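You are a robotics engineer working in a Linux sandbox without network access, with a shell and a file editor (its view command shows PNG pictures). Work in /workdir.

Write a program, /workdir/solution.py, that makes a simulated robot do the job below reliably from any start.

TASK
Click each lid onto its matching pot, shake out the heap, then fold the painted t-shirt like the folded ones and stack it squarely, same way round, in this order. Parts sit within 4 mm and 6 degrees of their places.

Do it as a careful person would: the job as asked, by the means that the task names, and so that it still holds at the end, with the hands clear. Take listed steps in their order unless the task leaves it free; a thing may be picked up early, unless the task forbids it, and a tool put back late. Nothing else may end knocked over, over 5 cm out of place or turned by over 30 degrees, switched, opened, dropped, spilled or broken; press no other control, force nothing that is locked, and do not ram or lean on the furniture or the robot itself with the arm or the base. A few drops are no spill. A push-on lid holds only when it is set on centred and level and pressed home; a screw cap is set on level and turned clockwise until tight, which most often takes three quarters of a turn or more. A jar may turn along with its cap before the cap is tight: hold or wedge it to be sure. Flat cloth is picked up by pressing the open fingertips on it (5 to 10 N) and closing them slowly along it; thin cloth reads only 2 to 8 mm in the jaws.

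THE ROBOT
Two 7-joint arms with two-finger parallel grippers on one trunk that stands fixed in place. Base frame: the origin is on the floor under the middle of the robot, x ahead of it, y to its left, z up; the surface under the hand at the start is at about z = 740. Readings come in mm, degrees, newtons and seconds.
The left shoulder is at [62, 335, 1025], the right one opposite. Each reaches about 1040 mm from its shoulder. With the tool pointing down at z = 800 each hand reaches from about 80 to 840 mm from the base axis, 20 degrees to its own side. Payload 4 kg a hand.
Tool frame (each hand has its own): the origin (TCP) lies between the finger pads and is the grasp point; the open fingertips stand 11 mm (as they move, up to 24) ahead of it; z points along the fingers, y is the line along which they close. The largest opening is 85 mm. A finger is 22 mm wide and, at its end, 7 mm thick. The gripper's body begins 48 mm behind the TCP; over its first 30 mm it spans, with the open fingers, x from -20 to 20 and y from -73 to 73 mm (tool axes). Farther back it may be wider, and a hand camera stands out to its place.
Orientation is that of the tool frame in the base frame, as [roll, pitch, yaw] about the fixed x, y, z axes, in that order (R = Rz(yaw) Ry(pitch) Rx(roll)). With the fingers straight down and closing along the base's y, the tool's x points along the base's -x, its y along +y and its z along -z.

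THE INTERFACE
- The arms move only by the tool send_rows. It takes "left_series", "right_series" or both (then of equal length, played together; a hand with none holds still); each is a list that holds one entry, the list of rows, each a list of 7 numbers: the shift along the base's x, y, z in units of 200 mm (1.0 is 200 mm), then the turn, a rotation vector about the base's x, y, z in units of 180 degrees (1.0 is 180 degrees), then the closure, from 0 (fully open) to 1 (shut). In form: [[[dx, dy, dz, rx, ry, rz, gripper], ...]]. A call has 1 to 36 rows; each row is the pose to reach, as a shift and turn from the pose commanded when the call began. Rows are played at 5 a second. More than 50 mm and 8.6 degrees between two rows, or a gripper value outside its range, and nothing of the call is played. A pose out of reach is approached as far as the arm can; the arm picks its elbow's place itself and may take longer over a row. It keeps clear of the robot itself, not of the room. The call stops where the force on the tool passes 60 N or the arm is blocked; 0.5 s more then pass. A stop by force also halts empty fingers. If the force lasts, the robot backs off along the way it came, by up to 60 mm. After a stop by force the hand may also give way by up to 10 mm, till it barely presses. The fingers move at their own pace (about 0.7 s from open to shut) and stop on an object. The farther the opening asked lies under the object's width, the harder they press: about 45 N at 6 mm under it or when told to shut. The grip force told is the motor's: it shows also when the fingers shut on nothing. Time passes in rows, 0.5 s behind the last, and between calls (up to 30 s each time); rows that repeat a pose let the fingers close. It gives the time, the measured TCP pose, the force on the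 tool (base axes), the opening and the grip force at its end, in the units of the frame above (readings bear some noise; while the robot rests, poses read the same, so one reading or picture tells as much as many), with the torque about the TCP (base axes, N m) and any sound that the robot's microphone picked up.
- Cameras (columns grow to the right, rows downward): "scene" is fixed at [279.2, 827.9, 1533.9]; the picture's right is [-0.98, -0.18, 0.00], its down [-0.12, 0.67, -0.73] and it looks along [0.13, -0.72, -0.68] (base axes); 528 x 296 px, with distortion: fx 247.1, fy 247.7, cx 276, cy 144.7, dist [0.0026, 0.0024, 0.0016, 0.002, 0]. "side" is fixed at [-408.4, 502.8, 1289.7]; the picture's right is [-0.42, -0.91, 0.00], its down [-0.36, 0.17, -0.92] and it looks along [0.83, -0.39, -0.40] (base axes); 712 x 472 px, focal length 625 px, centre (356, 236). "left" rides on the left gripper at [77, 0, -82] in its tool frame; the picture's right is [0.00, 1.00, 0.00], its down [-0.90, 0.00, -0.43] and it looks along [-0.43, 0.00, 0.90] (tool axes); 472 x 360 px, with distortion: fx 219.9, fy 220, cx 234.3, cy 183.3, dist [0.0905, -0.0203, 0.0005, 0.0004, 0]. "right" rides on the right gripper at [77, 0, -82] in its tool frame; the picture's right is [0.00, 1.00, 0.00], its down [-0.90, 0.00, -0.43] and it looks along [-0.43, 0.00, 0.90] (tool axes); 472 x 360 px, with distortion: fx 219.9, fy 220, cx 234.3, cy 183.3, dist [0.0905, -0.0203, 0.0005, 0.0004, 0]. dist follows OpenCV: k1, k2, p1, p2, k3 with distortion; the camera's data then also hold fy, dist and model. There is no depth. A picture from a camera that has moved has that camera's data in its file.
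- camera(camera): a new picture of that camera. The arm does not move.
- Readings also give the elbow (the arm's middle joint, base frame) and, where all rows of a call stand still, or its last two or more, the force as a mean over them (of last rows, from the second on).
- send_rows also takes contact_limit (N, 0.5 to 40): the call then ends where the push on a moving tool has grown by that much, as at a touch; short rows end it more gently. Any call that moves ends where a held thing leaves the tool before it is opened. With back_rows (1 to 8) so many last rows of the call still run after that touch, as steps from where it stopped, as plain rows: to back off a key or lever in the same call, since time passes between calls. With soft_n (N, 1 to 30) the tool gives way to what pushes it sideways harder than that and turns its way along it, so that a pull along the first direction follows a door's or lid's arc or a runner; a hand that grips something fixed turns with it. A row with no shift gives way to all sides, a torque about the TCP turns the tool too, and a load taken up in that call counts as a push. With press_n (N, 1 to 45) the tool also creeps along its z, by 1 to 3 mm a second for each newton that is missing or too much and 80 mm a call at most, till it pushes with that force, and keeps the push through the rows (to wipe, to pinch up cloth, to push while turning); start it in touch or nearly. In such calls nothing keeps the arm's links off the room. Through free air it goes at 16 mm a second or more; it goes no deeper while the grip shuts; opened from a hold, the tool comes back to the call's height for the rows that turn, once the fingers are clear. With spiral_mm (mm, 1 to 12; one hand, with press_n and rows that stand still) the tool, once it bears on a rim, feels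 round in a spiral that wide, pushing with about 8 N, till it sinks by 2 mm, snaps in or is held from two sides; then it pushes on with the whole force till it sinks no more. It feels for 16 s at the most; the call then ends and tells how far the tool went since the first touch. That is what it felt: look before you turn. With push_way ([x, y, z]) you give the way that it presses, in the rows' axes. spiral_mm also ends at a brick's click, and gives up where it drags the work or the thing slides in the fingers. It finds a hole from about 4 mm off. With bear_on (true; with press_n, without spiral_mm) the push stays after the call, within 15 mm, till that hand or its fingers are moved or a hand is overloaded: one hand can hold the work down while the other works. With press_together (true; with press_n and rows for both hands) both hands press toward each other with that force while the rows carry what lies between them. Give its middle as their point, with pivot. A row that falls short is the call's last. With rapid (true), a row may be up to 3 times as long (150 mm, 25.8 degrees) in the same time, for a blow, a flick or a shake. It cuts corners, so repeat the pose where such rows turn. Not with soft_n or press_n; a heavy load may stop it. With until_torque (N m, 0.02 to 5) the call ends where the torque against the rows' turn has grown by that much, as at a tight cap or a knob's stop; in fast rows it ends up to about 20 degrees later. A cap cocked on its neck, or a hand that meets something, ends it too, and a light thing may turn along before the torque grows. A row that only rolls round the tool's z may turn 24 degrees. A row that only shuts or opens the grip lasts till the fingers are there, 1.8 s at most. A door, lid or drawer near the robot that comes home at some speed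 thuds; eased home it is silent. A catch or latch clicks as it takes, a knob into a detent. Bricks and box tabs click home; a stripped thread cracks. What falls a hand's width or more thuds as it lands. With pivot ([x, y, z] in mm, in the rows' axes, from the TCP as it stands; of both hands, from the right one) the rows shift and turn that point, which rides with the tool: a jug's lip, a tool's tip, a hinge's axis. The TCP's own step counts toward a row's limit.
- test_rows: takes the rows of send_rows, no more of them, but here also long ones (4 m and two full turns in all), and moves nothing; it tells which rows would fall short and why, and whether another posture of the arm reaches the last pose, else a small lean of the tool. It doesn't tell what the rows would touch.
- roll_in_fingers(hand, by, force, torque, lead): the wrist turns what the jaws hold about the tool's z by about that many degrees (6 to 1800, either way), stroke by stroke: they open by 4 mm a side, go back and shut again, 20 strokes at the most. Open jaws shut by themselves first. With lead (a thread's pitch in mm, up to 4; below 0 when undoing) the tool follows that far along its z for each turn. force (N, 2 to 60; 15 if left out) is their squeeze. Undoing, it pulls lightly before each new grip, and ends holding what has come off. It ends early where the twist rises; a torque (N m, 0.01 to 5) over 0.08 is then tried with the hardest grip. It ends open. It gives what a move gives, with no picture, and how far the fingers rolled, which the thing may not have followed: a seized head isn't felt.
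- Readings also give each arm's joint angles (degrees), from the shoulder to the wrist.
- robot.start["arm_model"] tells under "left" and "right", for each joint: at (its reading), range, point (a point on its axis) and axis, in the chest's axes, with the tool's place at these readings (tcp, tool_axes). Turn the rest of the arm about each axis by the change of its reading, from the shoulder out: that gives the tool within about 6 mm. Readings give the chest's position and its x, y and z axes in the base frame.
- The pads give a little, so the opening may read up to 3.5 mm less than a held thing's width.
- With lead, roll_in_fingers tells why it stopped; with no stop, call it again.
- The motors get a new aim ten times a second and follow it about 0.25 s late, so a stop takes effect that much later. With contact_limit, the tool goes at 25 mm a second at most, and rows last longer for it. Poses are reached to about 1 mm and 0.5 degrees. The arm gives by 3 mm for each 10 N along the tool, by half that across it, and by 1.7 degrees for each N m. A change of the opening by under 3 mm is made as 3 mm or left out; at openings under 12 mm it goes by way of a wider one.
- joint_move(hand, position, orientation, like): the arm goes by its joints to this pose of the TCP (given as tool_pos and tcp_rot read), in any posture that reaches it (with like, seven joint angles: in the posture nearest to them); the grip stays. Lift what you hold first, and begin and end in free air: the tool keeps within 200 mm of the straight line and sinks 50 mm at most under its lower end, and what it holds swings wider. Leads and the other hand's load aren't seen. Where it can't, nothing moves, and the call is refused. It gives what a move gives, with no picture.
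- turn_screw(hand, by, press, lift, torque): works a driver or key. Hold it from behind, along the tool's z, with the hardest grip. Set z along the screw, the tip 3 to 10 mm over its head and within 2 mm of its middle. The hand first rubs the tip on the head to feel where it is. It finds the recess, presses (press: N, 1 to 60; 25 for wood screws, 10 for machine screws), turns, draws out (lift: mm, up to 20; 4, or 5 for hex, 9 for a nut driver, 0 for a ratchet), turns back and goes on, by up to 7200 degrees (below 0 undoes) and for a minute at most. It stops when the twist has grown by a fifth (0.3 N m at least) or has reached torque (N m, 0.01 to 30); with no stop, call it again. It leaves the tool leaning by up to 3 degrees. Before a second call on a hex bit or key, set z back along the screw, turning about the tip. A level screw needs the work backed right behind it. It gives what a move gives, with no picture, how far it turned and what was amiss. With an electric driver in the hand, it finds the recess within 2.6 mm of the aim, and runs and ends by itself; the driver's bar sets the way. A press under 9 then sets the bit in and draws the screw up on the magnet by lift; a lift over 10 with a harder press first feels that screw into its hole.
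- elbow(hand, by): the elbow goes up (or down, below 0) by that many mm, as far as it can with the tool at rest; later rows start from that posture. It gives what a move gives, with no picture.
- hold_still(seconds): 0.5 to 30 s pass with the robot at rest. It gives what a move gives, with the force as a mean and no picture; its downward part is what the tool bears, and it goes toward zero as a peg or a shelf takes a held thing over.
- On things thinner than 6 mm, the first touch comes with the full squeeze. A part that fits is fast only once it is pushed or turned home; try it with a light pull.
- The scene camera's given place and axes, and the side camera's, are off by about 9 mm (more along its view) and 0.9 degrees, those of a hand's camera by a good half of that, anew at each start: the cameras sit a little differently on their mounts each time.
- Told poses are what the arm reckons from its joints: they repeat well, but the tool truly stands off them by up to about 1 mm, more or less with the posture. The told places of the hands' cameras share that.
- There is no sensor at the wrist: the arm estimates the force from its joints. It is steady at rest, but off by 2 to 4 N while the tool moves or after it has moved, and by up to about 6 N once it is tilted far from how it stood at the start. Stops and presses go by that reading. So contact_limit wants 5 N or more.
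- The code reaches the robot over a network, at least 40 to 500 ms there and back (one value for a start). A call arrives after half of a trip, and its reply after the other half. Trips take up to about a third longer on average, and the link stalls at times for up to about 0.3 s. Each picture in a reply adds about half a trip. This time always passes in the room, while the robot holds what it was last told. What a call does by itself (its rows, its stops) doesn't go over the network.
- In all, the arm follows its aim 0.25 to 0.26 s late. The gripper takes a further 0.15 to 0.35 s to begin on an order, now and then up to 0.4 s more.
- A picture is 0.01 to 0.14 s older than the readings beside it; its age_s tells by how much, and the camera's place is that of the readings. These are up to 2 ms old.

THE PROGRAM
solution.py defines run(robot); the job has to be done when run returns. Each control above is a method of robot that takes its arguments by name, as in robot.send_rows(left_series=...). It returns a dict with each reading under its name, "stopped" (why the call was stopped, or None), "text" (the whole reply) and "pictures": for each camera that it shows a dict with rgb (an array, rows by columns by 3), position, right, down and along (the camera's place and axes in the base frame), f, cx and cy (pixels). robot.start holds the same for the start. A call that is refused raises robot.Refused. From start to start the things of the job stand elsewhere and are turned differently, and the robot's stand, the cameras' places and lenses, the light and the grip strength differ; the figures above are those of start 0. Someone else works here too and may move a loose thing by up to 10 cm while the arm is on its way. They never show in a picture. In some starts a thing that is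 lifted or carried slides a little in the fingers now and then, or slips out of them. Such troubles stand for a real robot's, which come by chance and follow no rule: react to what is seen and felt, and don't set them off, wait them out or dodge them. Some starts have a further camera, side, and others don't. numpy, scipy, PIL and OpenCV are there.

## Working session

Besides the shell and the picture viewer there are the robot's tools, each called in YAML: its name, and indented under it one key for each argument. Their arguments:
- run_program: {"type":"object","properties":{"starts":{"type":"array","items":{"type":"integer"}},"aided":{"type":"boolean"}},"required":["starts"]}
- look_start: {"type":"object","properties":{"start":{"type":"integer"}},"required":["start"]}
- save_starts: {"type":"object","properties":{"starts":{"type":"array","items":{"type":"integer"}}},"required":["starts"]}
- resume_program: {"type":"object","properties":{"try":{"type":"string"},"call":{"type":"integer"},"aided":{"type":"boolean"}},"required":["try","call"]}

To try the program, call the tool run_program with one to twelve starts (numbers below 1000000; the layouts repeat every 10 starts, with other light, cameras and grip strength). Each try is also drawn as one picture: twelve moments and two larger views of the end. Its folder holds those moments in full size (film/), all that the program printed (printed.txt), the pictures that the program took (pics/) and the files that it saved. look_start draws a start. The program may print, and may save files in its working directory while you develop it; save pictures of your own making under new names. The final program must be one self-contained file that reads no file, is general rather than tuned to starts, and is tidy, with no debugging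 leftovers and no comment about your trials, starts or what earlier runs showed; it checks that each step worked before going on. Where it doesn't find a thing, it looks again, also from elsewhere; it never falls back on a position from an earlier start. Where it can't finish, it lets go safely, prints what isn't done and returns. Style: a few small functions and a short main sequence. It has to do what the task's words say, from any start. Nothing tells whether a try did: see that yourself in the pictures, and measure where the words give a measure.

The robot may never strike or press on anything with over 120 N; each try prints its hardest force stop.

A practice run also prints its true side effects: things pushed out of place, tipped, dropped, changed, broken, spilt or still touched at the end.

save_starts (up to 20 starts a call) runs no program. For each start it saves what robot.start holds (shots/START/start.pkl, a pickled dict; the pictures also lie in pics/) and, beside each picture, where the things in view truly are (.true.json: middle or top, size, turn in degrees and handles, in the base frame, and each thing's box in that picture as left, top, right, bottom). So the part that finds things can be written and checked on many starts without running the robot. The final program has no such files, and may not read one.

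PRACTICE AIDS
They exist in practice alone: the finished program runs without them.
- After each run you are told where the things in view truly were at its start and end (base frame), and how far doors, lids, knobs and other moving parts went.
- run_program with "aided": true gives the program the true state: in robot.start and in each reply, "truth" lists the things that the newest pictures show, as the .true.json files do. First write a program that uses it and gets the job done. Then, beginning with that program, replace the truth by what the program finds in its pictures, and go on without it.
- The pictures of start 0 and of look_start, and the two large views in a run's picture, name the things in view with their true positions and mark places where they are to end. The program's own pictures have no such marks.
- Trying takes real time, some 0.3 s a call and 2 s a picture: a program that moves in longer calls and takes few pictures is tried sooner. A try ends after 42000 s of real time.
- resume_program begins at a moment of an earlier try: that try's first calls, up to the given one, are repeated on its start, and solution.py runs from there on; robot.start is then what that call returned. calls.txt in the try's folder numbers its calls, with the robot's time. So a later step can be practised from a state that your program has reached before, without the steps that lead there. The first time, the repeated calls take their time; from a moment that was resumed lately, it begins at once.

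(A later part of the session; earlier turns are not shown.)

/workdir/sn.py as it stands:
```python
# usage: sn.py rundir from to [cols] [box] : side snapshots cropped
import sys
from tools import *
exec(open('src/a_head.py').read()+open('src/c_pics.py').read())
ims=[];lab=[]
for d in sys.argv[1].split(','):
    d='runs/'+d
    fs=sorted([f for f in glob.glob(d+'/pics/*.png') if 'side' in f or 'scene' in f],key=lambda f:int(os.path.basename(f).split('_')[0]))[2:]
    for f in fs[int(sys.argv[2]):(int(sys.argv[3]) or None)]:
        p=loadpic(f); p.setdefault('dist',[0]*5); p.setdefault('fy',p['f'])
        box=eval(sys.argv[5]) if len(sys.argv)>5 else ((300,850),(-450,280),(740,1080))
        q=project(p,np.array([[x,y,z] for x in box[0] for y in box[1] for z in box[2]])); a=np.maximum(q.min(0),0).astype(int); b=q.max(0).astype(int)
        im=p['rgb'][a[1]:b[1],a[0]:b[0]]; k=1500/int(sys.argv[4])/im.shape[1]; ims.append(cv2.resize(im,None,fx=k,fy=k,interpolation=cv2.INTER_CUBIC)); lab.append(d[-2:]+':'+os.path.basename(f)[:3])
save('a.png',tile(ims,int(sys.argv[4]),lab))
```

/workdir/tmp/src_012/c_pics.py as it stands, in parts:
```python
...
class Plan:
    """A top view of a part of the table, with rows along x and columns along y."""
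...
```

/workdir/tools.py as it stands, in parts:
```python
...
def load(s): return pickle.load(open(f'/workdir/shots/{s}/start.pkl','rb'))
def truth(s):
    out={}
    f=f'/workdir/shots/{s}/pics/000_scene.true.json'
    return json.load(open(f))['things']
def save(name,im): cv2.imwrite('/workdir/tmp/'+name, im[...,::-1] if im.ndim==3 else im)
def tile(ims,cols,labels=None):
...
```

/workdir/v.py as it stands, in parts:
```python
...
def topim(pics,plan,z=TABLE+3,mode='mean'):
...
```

run_program:
  starts: [40,41,42,43,44,45,46,47,48,49,50,51]

```text
start 40: the program ran to its end; ended at 253 s after 148 calls; force stops 0; side effects: none; picture: runs/014_start40/film.png
truly, at the start (base frame, mm): fabric paint set middle [512.0, 387.0, 765.0], turned 33.0 degrees; red pot lid middle [371.0, 515.0, 752.0], turned -156.0 degrees; blue pot lid middle [571.0, 530.0, 751.0], turned 100.0 degrees; yellow pot lid middle [307.0, 474.0, 750.0], turned 94.0 degrees; painted t-shirt middle [763.0, -448.0, 772.0], its own corners (two of the hem, then the upper outer ends) [[749.0, -370.0, 741.0], [765.0, -441.0, 741.0], [670.0, -508.0, 741.0], [833.0, -385.0, 741.0]], the middle of its top edge [750.0, -534.0, 745.0], 21% lying open; paint set board middle [447.0, 464.0, 743.0], turned -90.0 degrees; folded t-shirt middle [467.0, -260.0, 771.0], turned -69.0 degrees; folded t-shirt middle [473.0, -258.0, 750.0], turned -70.0 degrees
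truly, at the end (base frame, mm): fabric paint set middle [512.0, 387.0, 765.0], turned 33.0 degrees; red pot lid middle [371.0, 515.0, 752.0], turned -156.0 degrees; blue pot lid middle [571.0, 530.0, 751.0], turned 100.0 degrees; yellow pot lid middle [307.0, 474.0, 750.0], turned 94.0 degrees; painted t-shirt middle [445.0, -264.0, 793.0], its own corners (two of the hem, then the upper outer ends) [[502.0, -170.0, 786.0], [542.0, -318.0, 794.0], [516.0, -272.0, 792.0], [510.0, -262.0, 792.0]], the middle of its top edge [553.0, -208.0, 783.0], 33% lying open; paint set board middle [447.0, 464.0, 743.0], turned -90.0 degrees; folded t-shirt middle [467.0, -260.0, 771.0], turned -69.0 degrees; folded t-shirt middle [473.0, -258.0, 750.0], turned -70.0 degrees

start 41: the program ran to its end; ended at 300 s after 166 calls; force stops 0; side effects: none; picture: runs/014_start41/film.png
truly, at the start (base frame, mm): fabric paint set middle [405.0, 348.0, 766.0], turned -75.0 degrees; red pot lid middle [428.0, 469.0, 752.0], turned -96.0 degrees; blue pot lid middle [531.0, 447.0, 752.0], turned -60.0 degrees; yellow pot lid middle [369.0, 519.0, 750.0], turned -30.0 degrees; painted t-shirt middle [785.0, -482.0, 772.0], its own corners (two of the hem, then the upper outer ends) [[815.0, -409.0, 741.0], [792.0, -478.0, 741.0], [675.0, -486.0, 741.0], [878.0, -465.0, 741.0]], the middle of its top edge [730.0, -549.0, 745.0], 20% lying open; paint set board middle [424.0, 427.0, 743.0], turned -96.0 degrees; folded t-shirt middle [449.0, -346.0, 771.0], turned -72.0 degrees; folded t-shirt middle [455.0, -341.0, 750.0], turned -73.0 degrees
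truly, at the end (base frame, mm): fabric paint set middle [405.0, 348.0, 766.0], turned -75.0 degrees; red pot lid middle [428.0, 469.0, 752.0], turned -96.0 degrees; blue pot lid middle [531.0, 447.0, 752.0], turned -60.0 degrees; yellow pot lid middle [369.0, 519.0, 750.0], turned -30.0 degrees; painted t-shirt middle [420.0, -351.0, 794.0], its own corners (two of the hem, then the upper outer ends) [[490.0, -277.0, 785.0], [492.0, -412.0, 789.0], [467.0, -372.0, 790.0], [470.0, -352.0, 786.0]], the middle of its top edge [528.0, -297.0, 783.0], 31% lying open; folded t-shirt middle [449.0, -346.0, 771.0], turned -72.0 degrees; paint set board middle [424.0, 427.0, 743.0], turned -96.0 degrees; folded t-shirt middle [455.0, -341.0, 750.0], turned -73.0 degrees

start 42: the program crashed; ended at 275 s after 162 calls; force stops 0; side effects: none; picture: runs/014_start42/film.png
truly, at the start (base frame, mm): fabric paint set middle [403.0, 384.0, 765.0], turned 86.0 degrees; red pot lid middle [376.0, 486.0, 752.0], turned -81.0 degrees; blue pot lid middle [527.0, 504.0, 752.0], turned -13.0 degrees; yellow pot lid middle [297.0, 556.0, 751.0], turned -143.0 degrees; painted t-shirt middle [709.0, -427.0, 772.0], its own corners (two of the hem, then the upper outer ends) [[694.0, -350.0, 741.0], [712.0, -420.0, 741.0], [617.0, -489.0, 741.0], [778.0, -363.0, 741.0]], the middle of its top edge [697.0, -514.0, 745.0], 21% lying open; paint set board middle [400.0, 472.0, 743.0], turned -92.0 degrees; folded t-shirt middle [418.0, -217.0, 771.0], turned -99.0 degrees; folded t-shirt middle [424.0, -224.0, 750.0], turned -101.0 degrees
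truly, at the end (base frame, mm): fabric paint set middle [403.0, 384.0, 765.0], turned 86.0 degrees; red pot lid middle [376.0, 486.0, 752.0], turned -81.0 degrees; blue pot lid middle [527.0, 504.0, 752.0], turned -13.0 degrees; yellow pot lid middle [297.0, 556.0, 751.0], turned -143.0 degrees; painted t-shirt middle [259.0, 86.0, 754.0], its own corners (two of the hem, then the upper outer ends) [[238.0, 136.0, 742.0], [258.0, 41.0, 743.0], [329.0, 109.0, 741.0], [305.0, 52.0, 746.0]], the middle of its top edge [401.0, 97.0, 742.0], 32% lying open; paint set board middle [400.0, 472.0, 743.0], turned -92.0 degrees
solution.py:1047: RuntimeWarning: Mean of empty slice.
  up = nearest_turn(angle, bearing(middle - WORKTOP.xy[views[0].printed & self.mask].mean(0)), 90)
  ret = um.true_divide(
Traceback (most recent call last):
  File "solution.py", line 1240, in run
    fold_and_stack(arms, bench, spread_shirt(arms, bench))
    ~~~~~~~~~~~~~~^^^^^^^^^^^^^^^^^^^^^^^^^^^^^^^^^^^^^^^^
  File "solution.py", line 1190, in fold_and_stack
    stack_dragging(arms, roll_half(arms, bench, frame, pile, pile.length + 32), pile)
                         ~~~~~~~~~^^^^^^^^^^^^^^^^^^^^^^^^^^^^^^^^^^^^^^^^^^^^
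  File "solution.py", line 1136, in roll_half
    return Packet(arms, frame.place((0, span + 50 + line / 2)), "halved")
  File "solution.py", line 1050, in __init__
    note("packet", name, arms.readings["t"], np.round(middle), round(up, 1), round(self.width), round(self.length), round(self.top, 1))
                                                                             ~~~~~^^^^^^^^^^^^
ValueError: cannot convert float NaN to integer

start 43: the program ran to its end; ended at 281 s after 162 calls; force stops 0; side effects: tee on the floor; picture: runs/014_start43/film.png
truly, at the start (base frame, mm): fabric paint set middle [382.0, 341.0, 766.0], turned 108.0 degrees; red pot lid middle [438.0, 432.0, 752.0], turned -177.0 degrees; blue pot lid middle [509.0, 488.0, 752.0], turned -63.0 degrees; yellow pot lid middle [324.0, 489.0, 752.0], turned 38.0 degrees; painted t-shirt middle [796.0, -523.0, 772.0], its own corners (two of the hem, then the upper outer ends) [[796.0, -444.0, 741.0], [800.0, -517.0, 741.0], [695.0, -567.0, 741.0], [876.0, -473.0, 741.0]], the middle of its top edge [769.0, -606.0, 745.0], 21% lying open; paint set board middle [430.0, 428.0, 743.0], turned -83.0 degrees; folded t-shirt middle [464.0, -335.0, 771.0], turned -96.0 degrees; gift tray middle [665.0, 795.0, 772.0], turned -90.0 degrees; folded t-shirt middle [471.0, -340.0, 750.0], turned -97.0 degrees
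truly, at the end (base frame, mm): fabric paint set middle [382.0, 341.0, 766.0], turned 108.0 degrees; red pot lid middle [438.0, 432.0, 752.0], turned -177.0 degrees; blue pot lid middle [509.0, 488.0, 752.0], turned -63.0 degrees; yellow pot lid middle [324.0, 489.0, 752.0], turned 38.0 degrees; painted t-shirt middle [273.0, 8.0, 33.0], its own corners (two of the hem, then the upper outer ends) [[192.0, 16.0, 48.0], [220.0, 14.0, 48.0], [353.0, -52.0, 7.0], [387.0, 23.0, 7.0]], the middle of its top edge [332.0, 19.0, 36.0], 26% lying open; paint set board middle [430.0, 428.0, 743.0], turned -83.0 degrees
the pile is not to be seen

start 44: the program ran to its end; ended at 491 s after 244 calls; force stops 0; side effects: none; picture: runs/014_start44/film.png
truly, at the start (base frame, mm): fabric paint set middle [431.0, 342.0, 766.0], turned 69.0 degrees; red pot lid middle [414.0, 469.0, 752.0], turned -22.0 degrees; blue pot lid middle [555.0, 448.0, 751.0], turned -12.0 degrees; yellow pot lid middle [310.0, 443.0, 752.0], turned -111.0 degrees; painted t-shirt middle [789.0, -467.0, 772.0], its own corners (two of the hem, then the upper outer ends) [[784.0, -387.0, 741.0], [792.0, -460.0, 741.0], [690.0, -516.0, 741.0], [865.0, -412.0, 741.0]], the middle of its top edge [766.0, -551.0, 745.0], 21% lying open; paint set board middle [420.0, 408.0, 743.0], turned -88.0 degrees; folded t-shirt middle [421.0, -374.0, 771.0], turned -100.0 degrees; folded t-shirt middle [427.0, -380.0, 750.0], turned -102.0 degrees; gift tray middle [665.0, 795.0, 772.0], turned -90.0 degrees
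truly, at the end (base frame, mm): fabric paint set middle [431.0, 342.0, 766.0], turned 69.0 degrees; red pot lid middle [414.0, 469.0, 752.0], turned -22.0 degrees; blue pot lid middle [555.0, 448.0, 751.0], turned -12.0 degrees; yellow pot lid middle [310.0, 443.0, 752.0], turned -111.0 degrees; painted t-shirt middle [512.0, 4.0, 748.0], its own corners (two of the hem, then the upper outer ends) [[401.0, -138.0, 762.0], [371.0, 79.0, 754.0], [577.0, 110.0, 741.0], [622.0, -134.0, 741.0]], the middle of its top edge [699.0, 45.0, 742.0], 69% lying open; folded t-shirt middle [421.0, -374.0, 771.0], turned -100.0 degrees; folded t-shirt middle [427.0, -380.0, 750.0], turned -102.0 degrees; paint set board middle [420.0, 408.0, 743.0], turned -88.0 degrees
the shirt does not come to lie flat

start 45: the program ran to its end; ended at 305 s after 184 calls; force stops 0; side effects: none; picture: runs/014_start45/film.png
truly, at the start (base frame, mm): fabric paint set middle [576.0, 406.0, 765.0], turned 3.0 degrees; red pot lid middle [421.0, 425.0, 752.0], turned -23.0 degrees; blue pot lid middle [403.0, 356.0, 752.0], turned -156.0 degrees; yellow pot lid middle [329.0, 413.0, 752.0], turned -136.0 degrees; painted t-shirt middle [742.0, -481.0, 772.0], its own corners (two of the hem, then the upper outer ends) [[706.0, -410.0, 741.0], [742.0, -473.0, 741.0], [671.0, -566.0, 741.0], [791.0, -400.0, 741.0]], the middle of its top edge [754.0, -567.0, 745.0], 21% lying open; paint set board middle [436.0, 419.0, 743.0], turned -89.0 degrees; folded t-shirt middle [476.0, -361.0, 771.0], turned -96.0 degrees
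truly, at the end (base frame, mm): fabric paint set middle [576.0, 406.0, 765.0], turned 3.0 degrees; red pot lid middle [421.0, 425.0, 752.0], turned -23.0 degrees; blue pot lid middle [403.0, 356.0, 752.0], turned -156.0 degrees; yellow pot lid middle [329.0, 413.0, 752.0], turned -136.0 degrees; painted t-shirt middle [444.0, -345.0, 800.0], its own corners (two of the hem, then the upper outer ends) [[500.0, -286.0, 803.0], [381.0, -374.0, 802.0], [485.0, -354.0, 789.0], [498.0, -389.0, 812.0]], the middle of its top edge [491.0, -384.0, 783.0], 24% lying open; folded t-shirt middle [476.0, -361.0, 771.0], turned -96.0 degrees; paint set board middle [436.0, 419.0, 743.0], turned -89.0 degrees; folded t-shirt middle [482.0, -365.0, 750.0], turned -97.0 degrees

start 46: the program ran to its end; ended at 343 s after 162 calls; force stops 0; side effects: none; picture: runs/014_start46/film.png
truly, at the start (base frame, mm): fabric paint set middle [419.0, 365.0, 767.0], turned -78.0 degrees; red pot lid middle [316.0, 443.0, 752.0], turned -77.0 degrees; blue pot lid middle [563.0, 496.0, 752.0], turned 39.0 degrees; yellow pot lid middle [374.0, 503.0, 750.0], turned 90.0 degrees; painted t-shirt middle [739.0, -455.0, 772.0], its own corners (two of the hem, then the upper outer ends) [[766.0, -381.0, 741.0], [745.0, -451.0, 741.0], [629.0, -463.0, 741.0], [832.0, -434.0, 741.0]], the middle of its top edge [686.0, -524.0, 745.0], 21% lying open; paint set board middle [446.0, 430.0, 743.0], turned -79.0 degrees
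truly, at the end (base frame, mm): fabric paint set middle [419.0, 365.0, 767.0], turned -78.0 degrees; red pot lid middle [316.0, 443.0, 752.0], turned -77.0 degrees; blue pot lid middle [563.0, 496.0, 752.0], turned 39.0 degrees; yellow pot lid middle [374.0, 503.0, 750.0], turned 90.0 degrees; painted t-shirt middle [447.0, -311.0, 794.0], its own corners (two of the hem, then the upper outer ends) [[543.0, -288.0, 792.0], [521.0, -402.0, 793.0], [518.0, -352.0, 794.0], [494.0, -337.0, 800.0]], the middle of its top edge [565.0, -304.0, 783.0], 32% lying open; folded t-shirt middle [466.0, -316.0, 771.0], turned -98.0 degrees; paint set board middle [446.0, 430.0, 743.0], turned -79.0 degrees; folded t-shirt middle [473.0, -323.0, 750.0], turned -99.0 degrees

start 47: the program ran to its end; ended at 353 s after 152 calls; force stops 0; side effects: tee is still touched; picture: runs/014_start47/film.png
truly, at the start (base frame, mm): fabric paint set middle [370.0, 303.0, 767.0], turned -80.0 degrees; red pot lid middle [394.0, 451.0, 752.0], turned -75.0 degrees; blue pot lid middle [486.0, 403.0, 752.0], turned 7.0 degrees; yellow pot lid middle [325.0, 451.0, 752.0], turned 46.0 degrees; painted t-shirt middle [704.0, -542.0, 772.0], its own corners (two of the hem, then the upper outer ends) [[674.0, -468.0, 741.0], [705.0, -534.0, 741.0], [627.0, -621.0, 741.0], [759.0, -465.0, 741.0]], the middle of its top edge [710.0, -628.0, 745.0], 20% lying open; paint set board middle [385.0, 374.0, 743.0], turned -95.0 degrees; folded t-shirt middle [382.0, -369.0, 771.0], turned -62.0 degrees; folded t-shirt middle [387.0, -370.0, 750.0], turned -63.0 degrees
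truly, at the end (base frame, mm): fabric paint set middle [370.0, 303.0, 767.0], turned -80.0 degrees; red pot lid middle [394.0, 451.0, 752.0], turned -75.0 degrees; blue pot lid middle [486.0, 403.0, 752.0], turned 7.0 degrees; yellow pot lid middle [325.0, 451.0, 752.0], turned 46.0 degrees; painted t-shirt middle [569.0, 7.0, 745.0], its own corners (two of the hem, then the upper outer ends) [[343.0, 142.0, 742.0], [343.0, -114.0, 745.0], [695.0, -95.0, 762.0], [681.0, 153.0, 741.0]], the middle of its top edge [767.0, -5.0, 742.0], 85% lying open; folded t-shirt middle [387.0, -370.0, 750.0], turned -63.0 degrees; folded t-shirt middle [382.0, -369.0, 771.0], turned -62.0 degrees
a hand did not get where it was sent: stopped in row 1 (left hand): the arm was blocked (forearm on the other arm); the commanded pose is now the measured one 216.15227142496863 {'left': array([ 7.32912500e+02,  8.46722109e+01,  9.10700000e+02, -6.78114745e-01,
        2.20941275e+01, -6.41493422e-01,  0.00000000e+00]), 'right': array([ 3.71512500e+02,  8.80722109e+01,  9.10000000e+02, -1.10000000e+00,
        2.02962590e+01, -3.89708081e-01,  0.00000000e+00])}

start 48: the program ran to its end; ended at 322 s after 169 calls; force stops 0; side effects: none; picture: runs/014_start48/film.png
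truly, at the start (base frame, mm): fabric paint set middle [612.0, 497.0, 766.0], turned -106.0 degrees; red pot lid middle [495.0, 651.0, 752.0], turned 8.0 degrees; blue pot lid middle [421.0, 517.0, 752.0], turned -52.0 degrees; yellow pot lid middle [392.0, 604.0, 751.0], turned 60.0 degrees; painted t-shirt middle [781.0, -291.0, 772.0], its own corners (two of the hem, then the upper outer ends) [[790.0, -212.0, 741.0], [785.0, -285.0, 741.0], [675.0, -322.0, 741.0], [866.0, -250.0, 741.0]], the middle of its top edge [744.0, -369.0, 745.0], 20% lying open; paint set board middle [526.0, 573.0, 743.0], turned -90.0 degrees; folded t-shirt middle [495.0, -204.0, 771.0], turned -84.0 degrees; folded t-shirt middle [504.0, -199.0, 750.0], turned -85.0 degrees
truly, at the end (base frame, mm): fabric paint set middle [612.0, 497.0, 766.0], turned -106.0 degrees; red pot lid middle [495.0, 651.0, 752.0], turned 8.0 degrees; blue pot lid middle [421.0, 517.0, 752.0], turned -52.0 degrees; yellow pot lid middle [392.0, 604.0, 751.0], turned 60.0 degrees; painted t-shirt middle [465.0, -207.0, 795.0], its own corners (two of the hem, then the upper outer ends) [[539.0, -143.0, 785.0], [529.0, -267.0, 787.0], [508.0, -236.0, 806.0], [506.0, -193.0, 792.0]], the middle of its top edge [580.0, -182.0, 783.0], 31% lying open; paint set board middle [526.0, 573.0, 743.0], turned -90.0 degrees; folded t-shirt middle [495.0, -204.0, 771.0], turned -84.0 degrees; folded t-shirt middle [504.0, -199.0, 750.0], turned -85.0 degrees

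start 49: the program ran to its end; ended at 310 s after 154 calls; force stops 0; side effects: tee is still touched; picture: runs/014_start49/film.png
truly, at the start (base frame, mm): fabric paint set middle [409.0, 353.0, 767.0], turned -93.0 degrees; red pot lid middle [448.0, 430.0, 752.0], turned -9.0 degrees; blue pot lid middle [534.0, 406.0, 752.0], turned 179.0 degrees; yellow pot lid middle [279.0, 454.0, 751.0], turned 107.0 degrees; painted t-shirt middle [688.0, -504.0, 772.0], its own corners (two of the hem, then the upper outer ends) [[655.0, -432.0, 741.0], [689.0, -497.0, 741.0], [614.0, -586.0, 741.0], [740.0, -426.0, 741.0]], the middle of its top edge [697.0, -591.0, 745.0], 21% lying open; paint set board middle [411.0, 388.0, 743.0], turned -93.0 degrees; folded t-shirt middle [390.0, -312.0, 771.0], turned -97.0 degrees; folded t-shirt middle [396.0, -318.0, 750.0], turned -98.0 degrees
truly, at the end (base frame, mm): fabric paint set middle [409.0, 353.0, 767.0], turned -93.0 degrees; red pot lid middle [448.0, 430.0, 752.0], turned -9.0 degrees; blue pot lid middle [534.0, 406.0, 752.0], turned 179.0 degrees; yellow pot lid middle [279.0, 454.0, 751.0], turned 107.0 degrees; painted t-shirt middle [569.0, 10.0, 748.0], its own corners (two of the hem, then the upper outer ends) [[343.0, 155.0, 742.0], [371.0, -60.0, 742.0], [671.0, -172.0, 746.0], [699.0, 204.0, 746.0]], the middle of its top edge [770.0, -13.0, 742.0], 79% lying open; folded t-shirt middle [390.0, -312.0, 771.0], turned -97.0 degrees; folded t-shirt middle [396.0, -318.0, 750.0], turned -98.0 degrees
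a hand did not get where it was sent: stopped in row 3 (right hand): the arm was blocked (forearm on the other arm); the commanded pose is now the measured one 194.3859049371767 {'left': array([739.32366443,  70.93432468, 910.2       ,  -4.07847719,
        22.1169416 ,  -1.95775534,   0.        ]), 'right': array([374.92366443,  88.83432468, 911.6       ,  -4.87017121,
        19.79572679,  -2.07188676,   0.        ])}

start 50: the program ran to its end; ended at 332 s after 177 calls; force stops 0; side effects: tee on the floor; picture: runs/014_start50/film.png
truly, at the start (base frame, mm): fabric paint set middle [512.0, 387.0, 765.0], turned 33.0 degrees; red pot lid middle [371.0, 515.0, 752.0], turned -156.0 degrees; blue pot lid middle [571.0, 530.0, 751.0], turned 100.0 degrees; yellow pot lid middle [307.0, 474.0, 750.0], turned 94.0 degrees; painted t-shirt middle [763.0, -448.0, 772.0], its own corners (two of the hem, then the upper outer ends) [[749.0, -370.0, 741.0], [765.0, -441.0, 741.0], [670.0, -508.0, 741.0], [833.0, -385.0, 741.0]], the middle of its top edge [750.0, -534.0, 745.0], 21% lying open; paint set board middle [447.0, 464.0, 743.0], turned -90.0 degrees; folded t-shirt middle [467.0, -260.0, 771.0], turned -69.0 degrees; folded t-shirt middle [473.0, -258.0, 750.0], turned -70.0 degrees
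truly, at the end (base frame, mm): fabric paint set middle [512.0, 387.0, 765.0], turned 33.0 degrees; red pot lid middle [371.0, 515.0, 752.0], turned -156.0 degrees; blue pot lid middle [571.0, 530.0, 751.0], turned 100.0 degrees; yellow pot lid middle [307.0, 474.0, 750.0], turned 94.0 degrees; painted t-shirt middle [283.0, 91.0, 24.0], its own corners (two of the hem, then the upper outer ends) [[266.0, 123.0, 2.0], [362.0, 21.0, 2.0], [383.0, 76.0, 3.0], [303.0, 147.0, 27.0]], the middle of its top edge [223.0, 169.0, 36.0], 22% lying open; paint set board middle [447.0, 464.0, 743.0], turned -90.0 degrees
the pile is not to be seen

start 51: the program ran to its end; ended at 316 s after 176 calls; force stops 0; side effects: tee on the floor; picture: runs/014_start51/film.png
truly, at the start (base frame, mm): fabric paint set middle [405.0, 348.0, 766.0], turned -75.0 degrees; red pot lid middle [428.0, 469.0, 752.0], turned -96.0 degrees; blue pot lid middle [532.0, 447.0, 752.0], turned -60.0 degrees; yellow pot lid middle [369.0, 519.0, 750.0], turned -30.0 degrees; painted t-shirt middle [785.0, -483.0, 772.0], its own corners (two of the hem, then the upper outer ends) [[814.0, -409.0, 741.0], [791.0, -478.0, 741.0], [675.0, -486.0, 741.0], [878.0, -465.0, 741.0]], the middle of its top edge [729.0, -549.0, 745.0], 20% lying open; paint set board middle [424.0, 427.0, 743.0], turned -96.0 degrees; folded t-shirt middle [449.0, -346.0, 771.0], turned -72.0 degrees; folded t-shirt middle [455.0, -341.0, 750.0], turned -73.0 degrees
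truly, at the end (base frame, mm): fabric paint set middle [405.0, 348.0, 766.0], turned -75.0 degrees; red pot lid middle [428.0, 469.0, 752.0], turned -96.0 degrees; blue pot lid middle [532.0, 447.0, 752.0], turned -60.0 degrees; yellow pot lid middle [369.0, 519.0, 750.0], turned -30.0 degrees; painted t-shirt middle [262.0, 35.0, 35.0], its own corners (two of the hem, then the upper outer ends) [[210.0, 24.0, 48.0], [240.0, 45.0, 48.0], [349.0, 26.0, 11.0], [322.0, 38.0, 13.0]], the middle of its top edge [250.0, 38.0, 67.0], 22% lying open; paint set board middle [424.0, 427.0, 743.0], turned -96.0 degrees
the pile is not to be seen
```

```bash
cd /workdir; for s in 40 41 42 43 44 45 46 47 48 49 50 51; do echo "== $s $(grep -E '^(variant|view|trouble|packet|hem tucked|lifted|slid)' runs/014_start$s/log.txt | sed 's/array//g; s/view [0-9.]* //' | cut -c1-75 | tr '\n' '|')"; done
cat > v2.py <<'E'
# usage: v2.py RUN starts names -> named views
import sys
from v import *
def enh(im): 
    g=im.astype(np.float32); hi=np.percentile(g[g.sum(2)>0],99); return np.clip((g/hi-0.3)/0.7*255,0,255).astype(np.uint8)
if __name__=='__main__':
  ims=[];lab=[]; names=sys.argv[3].split(','); res=float(sys.argv[5]) if len(sys.argv)>5 else 1.0
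  for s in sys.argv[2].split(','):
    d=f'runs/{sys.argv[1]}_start{s}'; V=pickle.load(open(d+'/views.pkl','rb'))
    for n in names:
        k=[v for v in V if v['name']==n]
        if not k: ims.append(np.zeros((10,10,3),np.uint8)); lab.append(''); continue
        v=k[-1]
        if n in('pile','final','halved','slid'):
            c=v['marks'][0]; P=Plan(c-165,c+165,res); im=enh(topim(v['pics'][:1],P,{'pile':782,'final':800}.get(n,760),mode='near'))
        else:
            mid=v['marks'][0][1]; P=Plan((310,mid-248),(806,mid+248),1.5*res); im=enh(topim(v['pics'],P,mode='near'))
        ims.append(im[::-1,::-1]); lab.append(f'{s}:{n}')
  save('a.png',tile(ims,int(sys.argv[4]),lab))
E
python3 v2.py 014 40,41,46,48 flat,fold1,fold2,pile,final 5
```

```text
== 40 variant 0|hem inf None 2975.0 32050.0|hem 2.1 (([927.,  71.]), 4) 4750.0 126912.5|hem 3.1 (([769.,  46.]), -2) 4737.5 141568.75|packet pile 175.1 [ 462. -261.] 21.8 181 227 757.3|lifted [6.1, 4.4]|packet final 251.6 [ 457. -262.] 21.6 221 226 808.1|
== 41 variant 1|hem inf None 2781.25 32468.75|hem 9.7 (([973.,  85.]), 14) 0.0 92693.75|hem 1.5 (([941.,  27.]), 1) 1975.0 102943.75|hem 2.5 (([771.,  19.]), -1) 4781.25 140043.75|packet pile 219.3 [ 446. -346.] 18.9 181 217 778.0|lifted [8.0, 8.3]|packet final 298.2 [ 438. -345.] 20.2 200 227 809.3|
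== 42 variant 2|hem inf None 3325.0 31156.25|hem 2.6 (([932.,  49.]), 0) 4631.25 108618.75|hem 3.1 (([771.,  75.]), 0) 4987.5 141675.0|packet pile 176.2 [ 418. -216.] -8.1 179 214 779.3|hem tucked 3 430|
== 43 variant 3|hem inf None 2762.5 32093.75|hem 2.7 (([934.,  77.]), 9) 4993.75 107756.25|hem 3.2 (([772.,  24.]), -1) 4962.5 142525.0|packet pile 188.2 [ 462. -334.] -4.8 177 214 778.0|hem tucked 0 428|
== 44 variant 6|hem inf None 2956.25 32193.75|hem 9.4 (([979., 128.]), 20) 0.0 91318.75|hem 2.5 (([945.,  29.]), 3) 2700.0 103475.0|trouble a hand did not get where it was sent: stopped in row 3 (left hand):|hem inf None 1568.75 25712.5|hem inf None 306.25 59756.25|hem 4.9 (([ 705., -301.]), -82) 0.0 80225.0|hem 2.7 (([ 544., -260.]), -82) 0.0 112237.5|hem 3.3 (([781.,  26.]), 4) 0.0 107675.0|hem 3.6 (([772.,  11.]), 1) 0.0 109318.75|hem 3.9 (([777.,  -1.]), -2) 0.0 104325.0|
== 45 variant 7|hem inf None 3443.75 31337.5|hem 2.5 (([939., -44.]), -6) 4487.5 104800.0|hem 2.9 (([774.,  29.]), 1) 4968.75 139456.25|packet pile 181.6 [ 473. -359.] -4.4 174 212 776.9|hem tucked 12 386|packet halved 266.4 [344.  24.] 8.7 206 244 758.3|lifted [11.3, 7.9]|packet final 303.9 [ 464. -351.] -22.2 192 233 804.7|
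== 46 variant 4|hem inf None 2818.75 31375.0|hem 8.5 (([964.,  83.]), 13) 0.0 99068.75|hem 1.9 (([944.,  14.]), -3) 1050.0 104768.75|hem 2.5 (([769.,  24.]), 2) 4793.75 141943.75|packet pile 255.4 [ 466. -314.] -8.1 180 216 778.1|lifted [7.2, 5.6]|packet final 341.3 [ 459. -317.] -6.3 217 223 807.8|
== 47 variant 2|hem inf None 3706.25 32637.5|hem 2.7 (([935.,  27.]), 12) 0.0 107856.25|hem 2.1 (([772.,   3.]), 0) 0.0 140150.0|hem 2.1 (([931., -27.]), -4) 4706.25 106450.0|hem 2.9 (([772.,   3.]), 0) 4806.25 137256.25|packet pile 340.4 [ 379. -369.] 27.9 181 217 770.2|
== 48 variant 5|hem inf None 2593.75 29550.0|hem 8.6 (([943., 183.]), 17) 0.0 99468.75|hem 2.2 (([946.,  84.]), -1) 425.0 103375.0|hem 2.4 (([772.,  90.]), 0) 4881.25 141625.0|packet pile 240.2 [ 494. -201.] 6.3 179 213 778.2|lifted [7.7, 7.1]|packet final 320.4 [ 483. -200.] 7.1 203 225 810.0|
== 49 variant 6|hem inf None 3525.0 32250.0|hem 2.7 (([916.,  35.]), 10) 0.0 110731.25|hem 2.3 (([772.,  37.]), 1) 0.0 138237.5|hem 3.1 (([916.,  33.]), -4) 4662.5 120231.25|hem 2.5 (([772.,   0.]), -2) 4856.25 141231.25|packet pile 297.4 [ 390. -313.] -5.5 177 215 780.2|
== 50 variant 3|hem inf None 3062.5 32125.0|hem 8.6 (([979.,  75.]), 7) 37.5 89187.5|hem 2.1 (([951.,  58.]), 4) 1512.5 102112.5|hem 2.4 (([773.,  45.]), -1) 4806.25 140531.25|packet pile 228.8 [ 466. -258.] 21.8 182 216 773.4|hem tucked 8 423|
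== 51 variant 7|hem inf None 2725.0 32237.5|hem 8.8 (([1012.,  117.]), 8) 1318.75 79868.75|hem 2.8 (([922.,  43.]), 5) 2781.25 102918.75|hem 2.6 (([774.,  27.]), -1) 4712.5 141750.0|packet pile 219.3 [ 446. -344.] 18.4 182 217 771.6|hem tucked 20 438|
```

View /workdir/tmp/a.png

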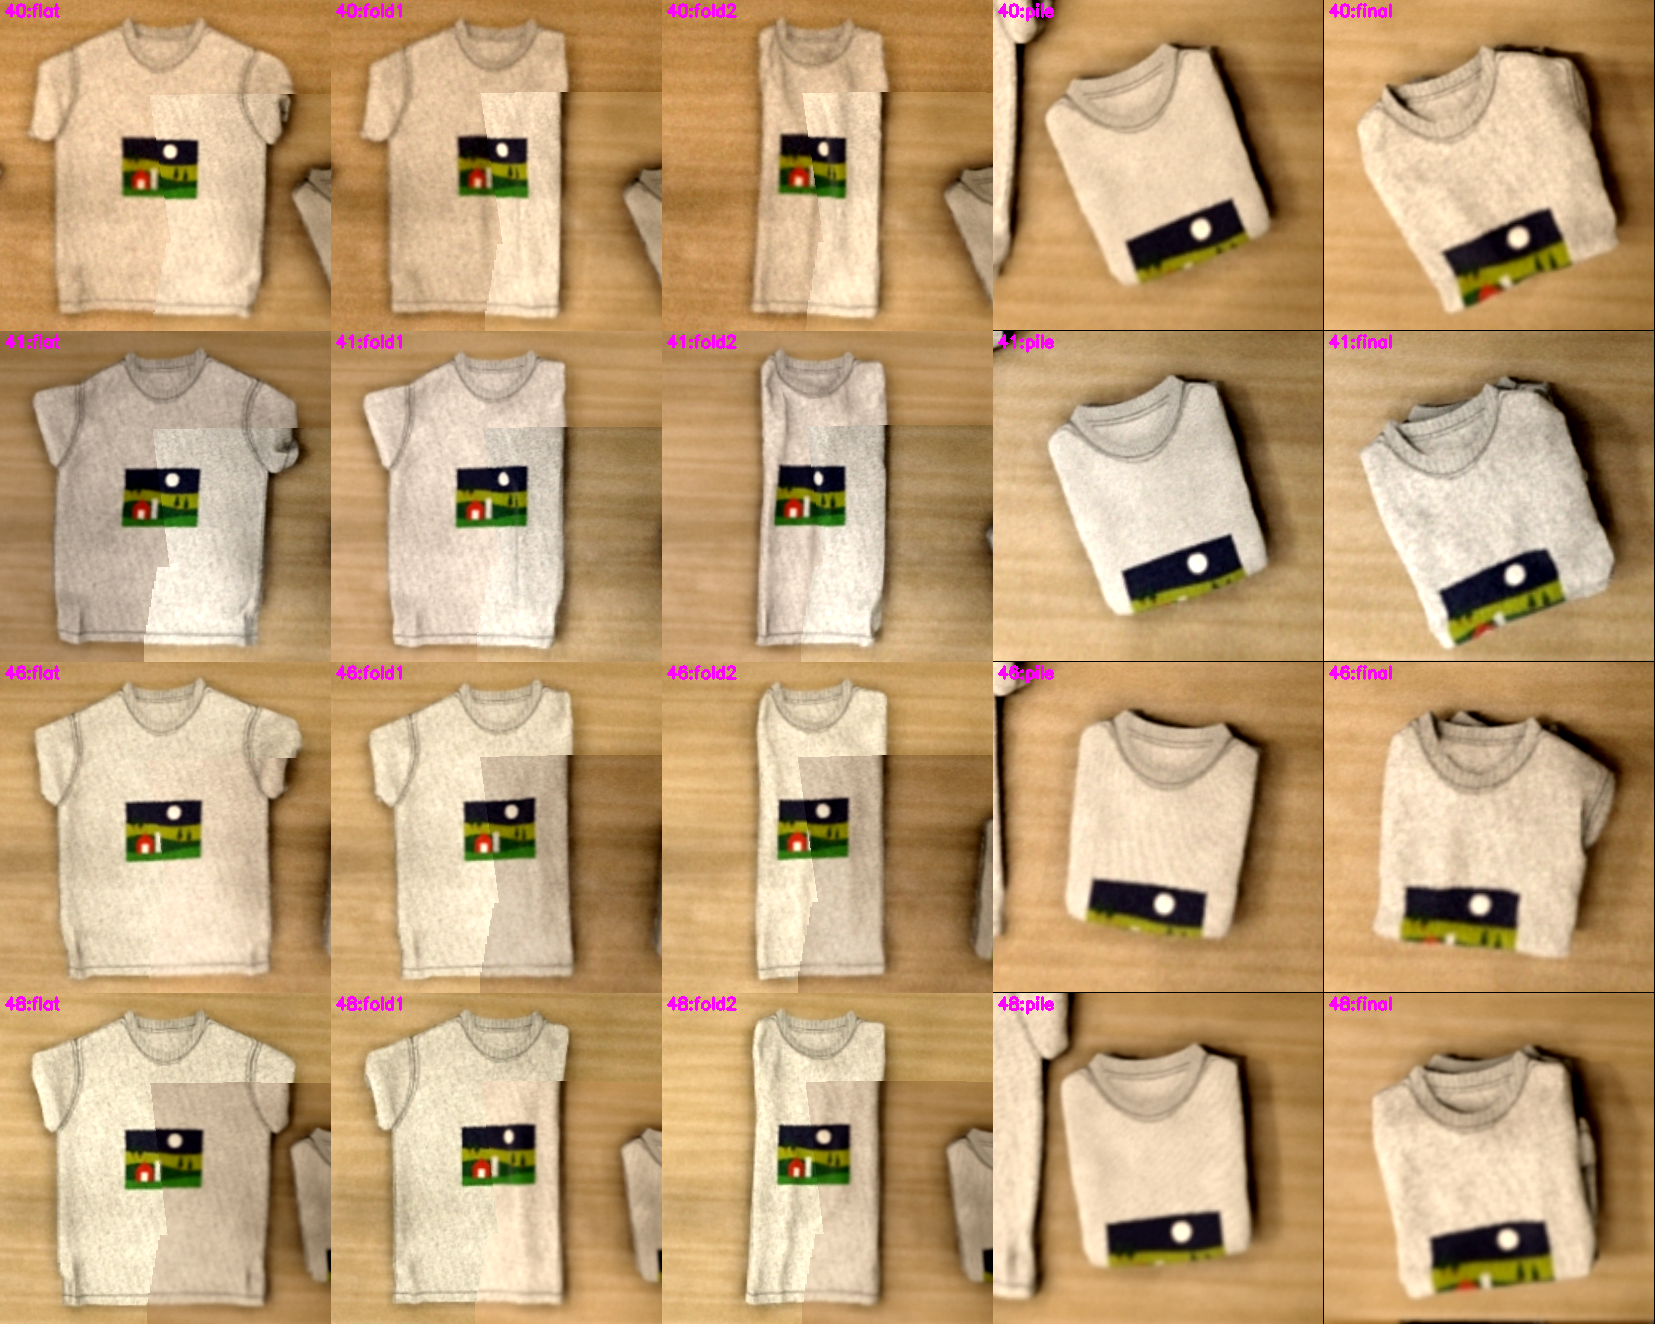

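```bash
cd /workdir; for s in 40 41 42 43 45 46 48 50 51; do echo "== $s $(grep variant runs/014_start$s/log.txt)"; grep -E '^(fold)' runs/014_start$s/log.txt | python3 -c "
import sys,re,numpy as np
for l in sys.stdin:
    a=re.match(r'fold \S+ (\[\[.*?\]\]) (.*)',l); o=np.array(eval(a[1])); print('  ',o[:,::4].tolist(),a[2])"; done; grep pinch runs/014_start41/log.txt | tail -3 | cut -c1-330; python3 sn.py 014_start41,014_start46 -9 0 5
```

```text
== 40 variant 0
   [[-12, -14, -14, -19, -14]] 5 450 print [[-60.0, 217.0], [48.0, 270.0]]
   [[6, 6, 4, 4, 4], [8, 5, 3, 5, 9]] 3 445 print [[-39.0, 210.0], [66.0, 264.0]]
== 41 variant 1
   [[-12, -14, -14, -19, -16]] 3 447 print [[-55.0, 215.0], [52.0, 268.0]]
   [[6, 4, 1, 0, 6], [5, 6, 3, 6, 8]] 0 443 print [[-30.0, 207.0], [75.0, 262.0]]
== 42 variant 2
   [[-14, 0, -1, -5, -4]] 5 445 print [[-52.0, 215.0], [53.0, 268.0]]
   [[-5, 3, 3, -1, -4], [7, 7, 7, 8, 13]] 1 443 print [[-47.0, 206.0], [60.0, 261.0]]
== 43 variant 3
   [[-8, -1, -5, -11, -9]] 6 450 print [[-66.0, 216.0], [47.0, 269.0]]
   [[0, 8, 4, 2, 3], [4, 5, 6, 6, 7]] 1 445 print [[-54.0, 206.0], [56.0, 262.0]]
== 45 variant 7
   [[-8, -8, -10, -12, -11]] 7 447 print [[-67.0, 214.0], [42.0, 270.0]]
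   [[4, 6, 5, 4, 2], [21, 10, 6, 8, 9]] 2 441 print [[-48.0, 210.0], [50.0, 265.0]]
== 46 variant 4
   [[-20, -15, -14, -16, -15]] 5 450 print [[-64.0, 219.0], [49.0, 271.0]]
   [[5, 8, 7, 7, 10], [12, 14, 12, 14, 16]] 0 447 print [[-38.0, 212.0], [77.0, 267.0]]
== 48 variant 5
   [[-15, -6, -4, -7, -8]] 3 442 print [[-62.0, 210.0], [48.0, 263.0]]
   [[6, 13, 11, 10, 12], [18, 16, 18, 20, 26]] 0 440 print [[-39.0, 205.0], [73.0, 260.0]]
== 50 variant 3
   [[-8, -2, -3, -5, -4]] 5 449 print [[-70.0, 218.0], [43.0, 272.0]]
   [[5, 8, 6, 1, -7], [7, 7, 5, 8, 13]] 0 443 print [[-63.0, 211.0], [39.0, 267.0]]
== 51 variant 7
   [[-11, -5, -7, -12, -16]] 4 450 print [[-66.0, 218.0], [45.0, 271.0]]
   [[8, 8, 8, 5, 2], [15, 14, 14, 16, 16]] -1 447 print [[-48.0, 212.0], [65.0, 266.0]]
pinch 230.1 ('left', [363.0, -68.0, 765.0, -2.0, 20.0, -1.0, 36.0], [-0.6, 16.6, 2.7], 4.8, [1.3, -3.4, 5.8]) ('right', [727.0, -79.0, 763.0, -2.0, 4.0, -0.0, 36.0], [2.0, 19.1, 3.2], 3.6, [1.3, -2.1, 5.2]) None
pinch 250.8 ('left', [364.0, 106.0, 765.0, -1.0, 20.0, -0.0, 36.0], [-0.6, -18.2, 2.9], 3.6, [0.4, -2.1, 4.7]) ('right', [724.0, 101.0, 765.0, -1.0, 24.0, -0.0, 36.0], [1.4, -16.2, 3.5], 3.6, [0.0, 0.8, 6.1]) None
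pinch 272.3 ('left', [542.0, 86.0, 753.0, 89.0, -0.0, -24.0, 85.0], [42.7, 4.1, 16.9], 8.3, [-2.7, -1.4, 8.7]) ('right', [539.0, -66.0, 750.0, -91.0, -0.0, -0.0, 85.0], [43.0, 1.7, 17.1], 8.8, [-2.4, -0.2, 9.4]) None
```

View /workdir/tmp/a.png

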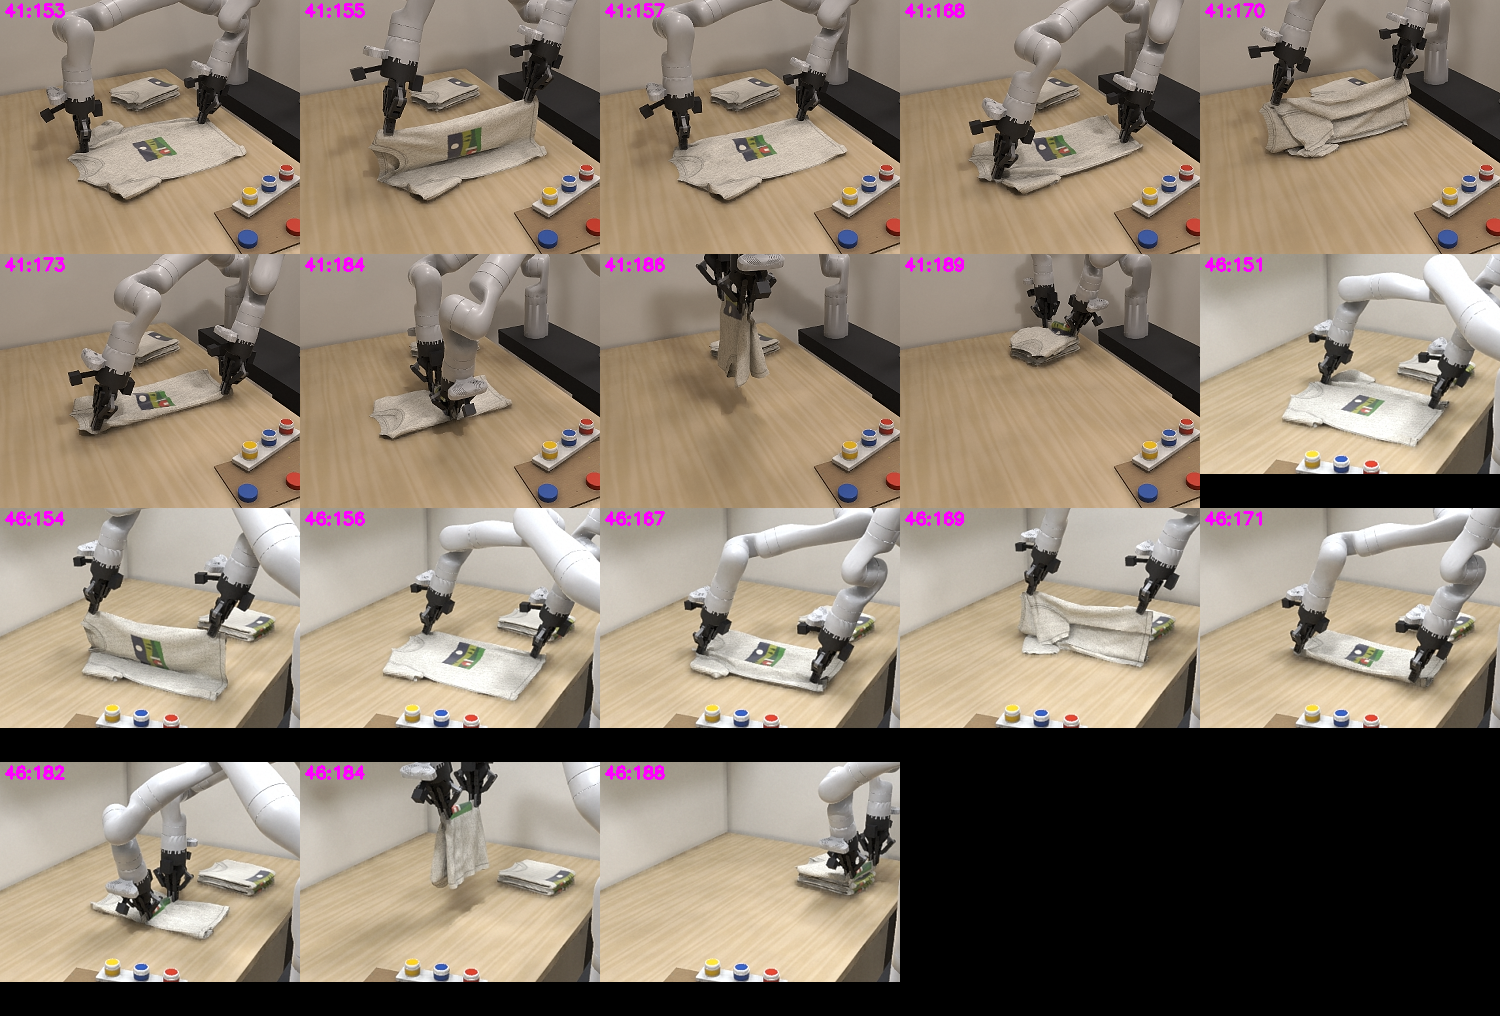

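```bash
cd /workdir; python3 -c "
from tools import *
for s in (41,43):
  for t in truth(s):
    if 'shirt' in t['name']: print(t)
"; grep -E "trouble|elbow (left|right)" runs/014_start44/log.txt | grep -B3 trouble | cut -c1-420; tail -4 runs/014_start47/log.txt | cut -c1-300;  tail -4 runs/014_start49/log.txt | cut -c1-300; python3 - <<'E'
from v import *
from v2 import enh
ims=[];lab=[]
P=Plan((300,-400),(940,400),2.6)
V=pickle.load(open(f'runs/014_start44/views.pkl','rb'))
for i,v in enumerate(V):
    if i<2: continue
    im=enh(topim(v['pics'],P,mode='near'))
    for m in v['marks']:
        q=((m-P.low)/P.step).round().astype(int); cv2.circle(im,(int(q[1]),int(q[0])),3,(255,0,0),-1)
    ims.append(im[::-1,::-1]); lab.append(f'44:{i}')
save('a.png',tile(ims,5,lab))
E
```

```text
{'name': 'painted t-shirt', 'centre': [785.0, -482.0, 772.0], 'corners': [[658.0, -476.0, 748.0], [704.0, -554.0, 742.0], [905.0, -460.0, 743.0], [874.0, -412.0, 744.0]], 'top_z': 851.0, 'own_corners': [[815.0, -409.0, 741.0], [792.0, -478.0, 741.0], [675.0, -486.0, 741.0], [878.0, -465.0, 741.0]], 'lies_open': 0.2, 'neck': [730.0, -549.0, 745.0], 'box': [171, 78, 215, 111]}
{'name': 'folded t-shirt', 'centre': [449.0, -346.0, 771.0], 'size': [189.0, 229.0, 21.0], 'yaw': -72.0, 'tilt': 0, 'foot_top_z': [761.0, 782.0], 'box': [235, 90, 282, 121]}
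{'name': 'folded t-shirt', 'centre': [455.0, -341.0, 750.0], 'size': [189.0, 229.0, 21.0], 'yaw': -73.0, 'tilt': 0, 'foot_top_z': [738.0, 762.0], 'box': [235, 106, 276, 124]}
{'name': 'painted t-shirt', 'centre': [796.0, -523.0, 772.0], 'corners': [[676.0, -564.0, 748.0], [747.0, -620.0, 742.0], [900.0, -458.0, 743.0], [853.0, -426.0, 744.0]], 'top_z': 851.0, 'own_corners': [[796.0, -444.0, 741.0], [800.0, -517.0, 741.0], [695.0, -567.0, 741.0], [876.0, -473.0, 741.0]], 'lies_open': 0.21, 'neck': [769.0, -606.0, 745.0], 'box': [125, 89, 174, 124]}
{'name': 'folded t-shirt', 'centre': [464.0, -335.0, 771.0], 'size': [189.0, 229.0, 21.0], 'yaw': -96.0, 'tilt': 0, 'foot_top_z': [761.0, 782.0], 'box': [201, 101, 243, 127]}
{'name': 'folded t-shirt', 'centre': [471.0, -340.0, 750.0], 'size': [189.0, 229.0, 21.0], 'yaw': -97.0, 'tilt': 0, 'foot_top_z': [738.0, 762.0], 'box': [202, 114, 243, 132]}
elbow right 47 [430.1, -224.0, 1195.0] [781.0, -213.0, 844.0, -6.0, 7.0, 1.0, 36.0] [17.0, 65.7, 29.8, 35.8, -28.1, 75.3, -5.4]
elbow left -123 [25.0, 213.0, 1428.0] [465.0, 164.0, 1183.0, 0.0, 25.0, -0.0, 85.0] [-78.7, -15.9, -84.8, 84.4, -12.5, 71.9, -8.3]
elbow right 46 [169.0, -237.1, 1419.9] [462.0, -158.0, 1198.0, -0.0, 0.0, 0.0, 85.0] [43.0, 19.4, 33.9, 57.0, -11.2, 106.1, -13.9]
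trouble a hand did not get where it was sent: stopped in row 3 (left hand): the held thing left the tool; the commanded pose is now the measured one 395.59647976663075 {'left': array([ 6.20000000e+02,  1.22501796e+02,  1.27000000e+03,  5.10315451e-01,
packet pile 340.4 [ 379. -369.] 27.9 181 217 770.2
elbow left -90 [147.0, 287.9, 1435.2] [380.0, 601.0, 1119.0, -0.0, 10.0, 10.0, 85.0] [-162.6, -12.3, -106.1, 89.2, -15.0, 73.5, 57.4]
elbow right -2 [98.1, -323.1, 1443.9] [391.0, -208.0, 1148.0, -0.0, 0.0, -0.0, 85.0] [17.7, 5.3, -2.7, 82.1, 0.3, 92.4, -20.5]
pinch 350.6 ('left', [729.0, -97.0, 765.0, -1.0, 22.0, -0.0, 36.0], [0.8, 18.9, 4.1], 3.9, [-2.3, -1.8, 6.7]) ('right', [368.0, -91.0, 765.0, -1.0, 20.0, -0.0, 36.0], [0.4, 15.6, 3.4], 5.6, [3.8, -4.9, 8.4]) None
packet pile 297.4 [ 390. -313.] -5.5 177 215 780.2
elbow left -85 [145.0, 292.2, 1434.9] [380.0, 600.0, 1119.0, 0.0, 10.0, 10.0, 85.0] [-164.1, -11.8, -108.8, 88.9, -13.5, 73.6, 55.6]
elbow right -4 [125.0, -306.0, 1440.0] [400.0, -154.0, 1148.0, -0.0, 0.0, -0.0, 85.0] [24.3, 9.5, -3.5, 77.4, 0.7, 93.1, -27.9]
pinch 308.6 ('left', [723.0, -113.0, 765.0, -4.0, 22.0, -2.0, 36.0], [4.3, 21.2, 3.6], 3.6, [-1.6, -0.2, 1.8]) ('right', [363.0, -86.0, 765.0, -4.0, 20.0, -2.0, 36.0], [-0.0, 11.8, 5.0], 3.6, [-0.4, -0.3, 10.9]) None
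```

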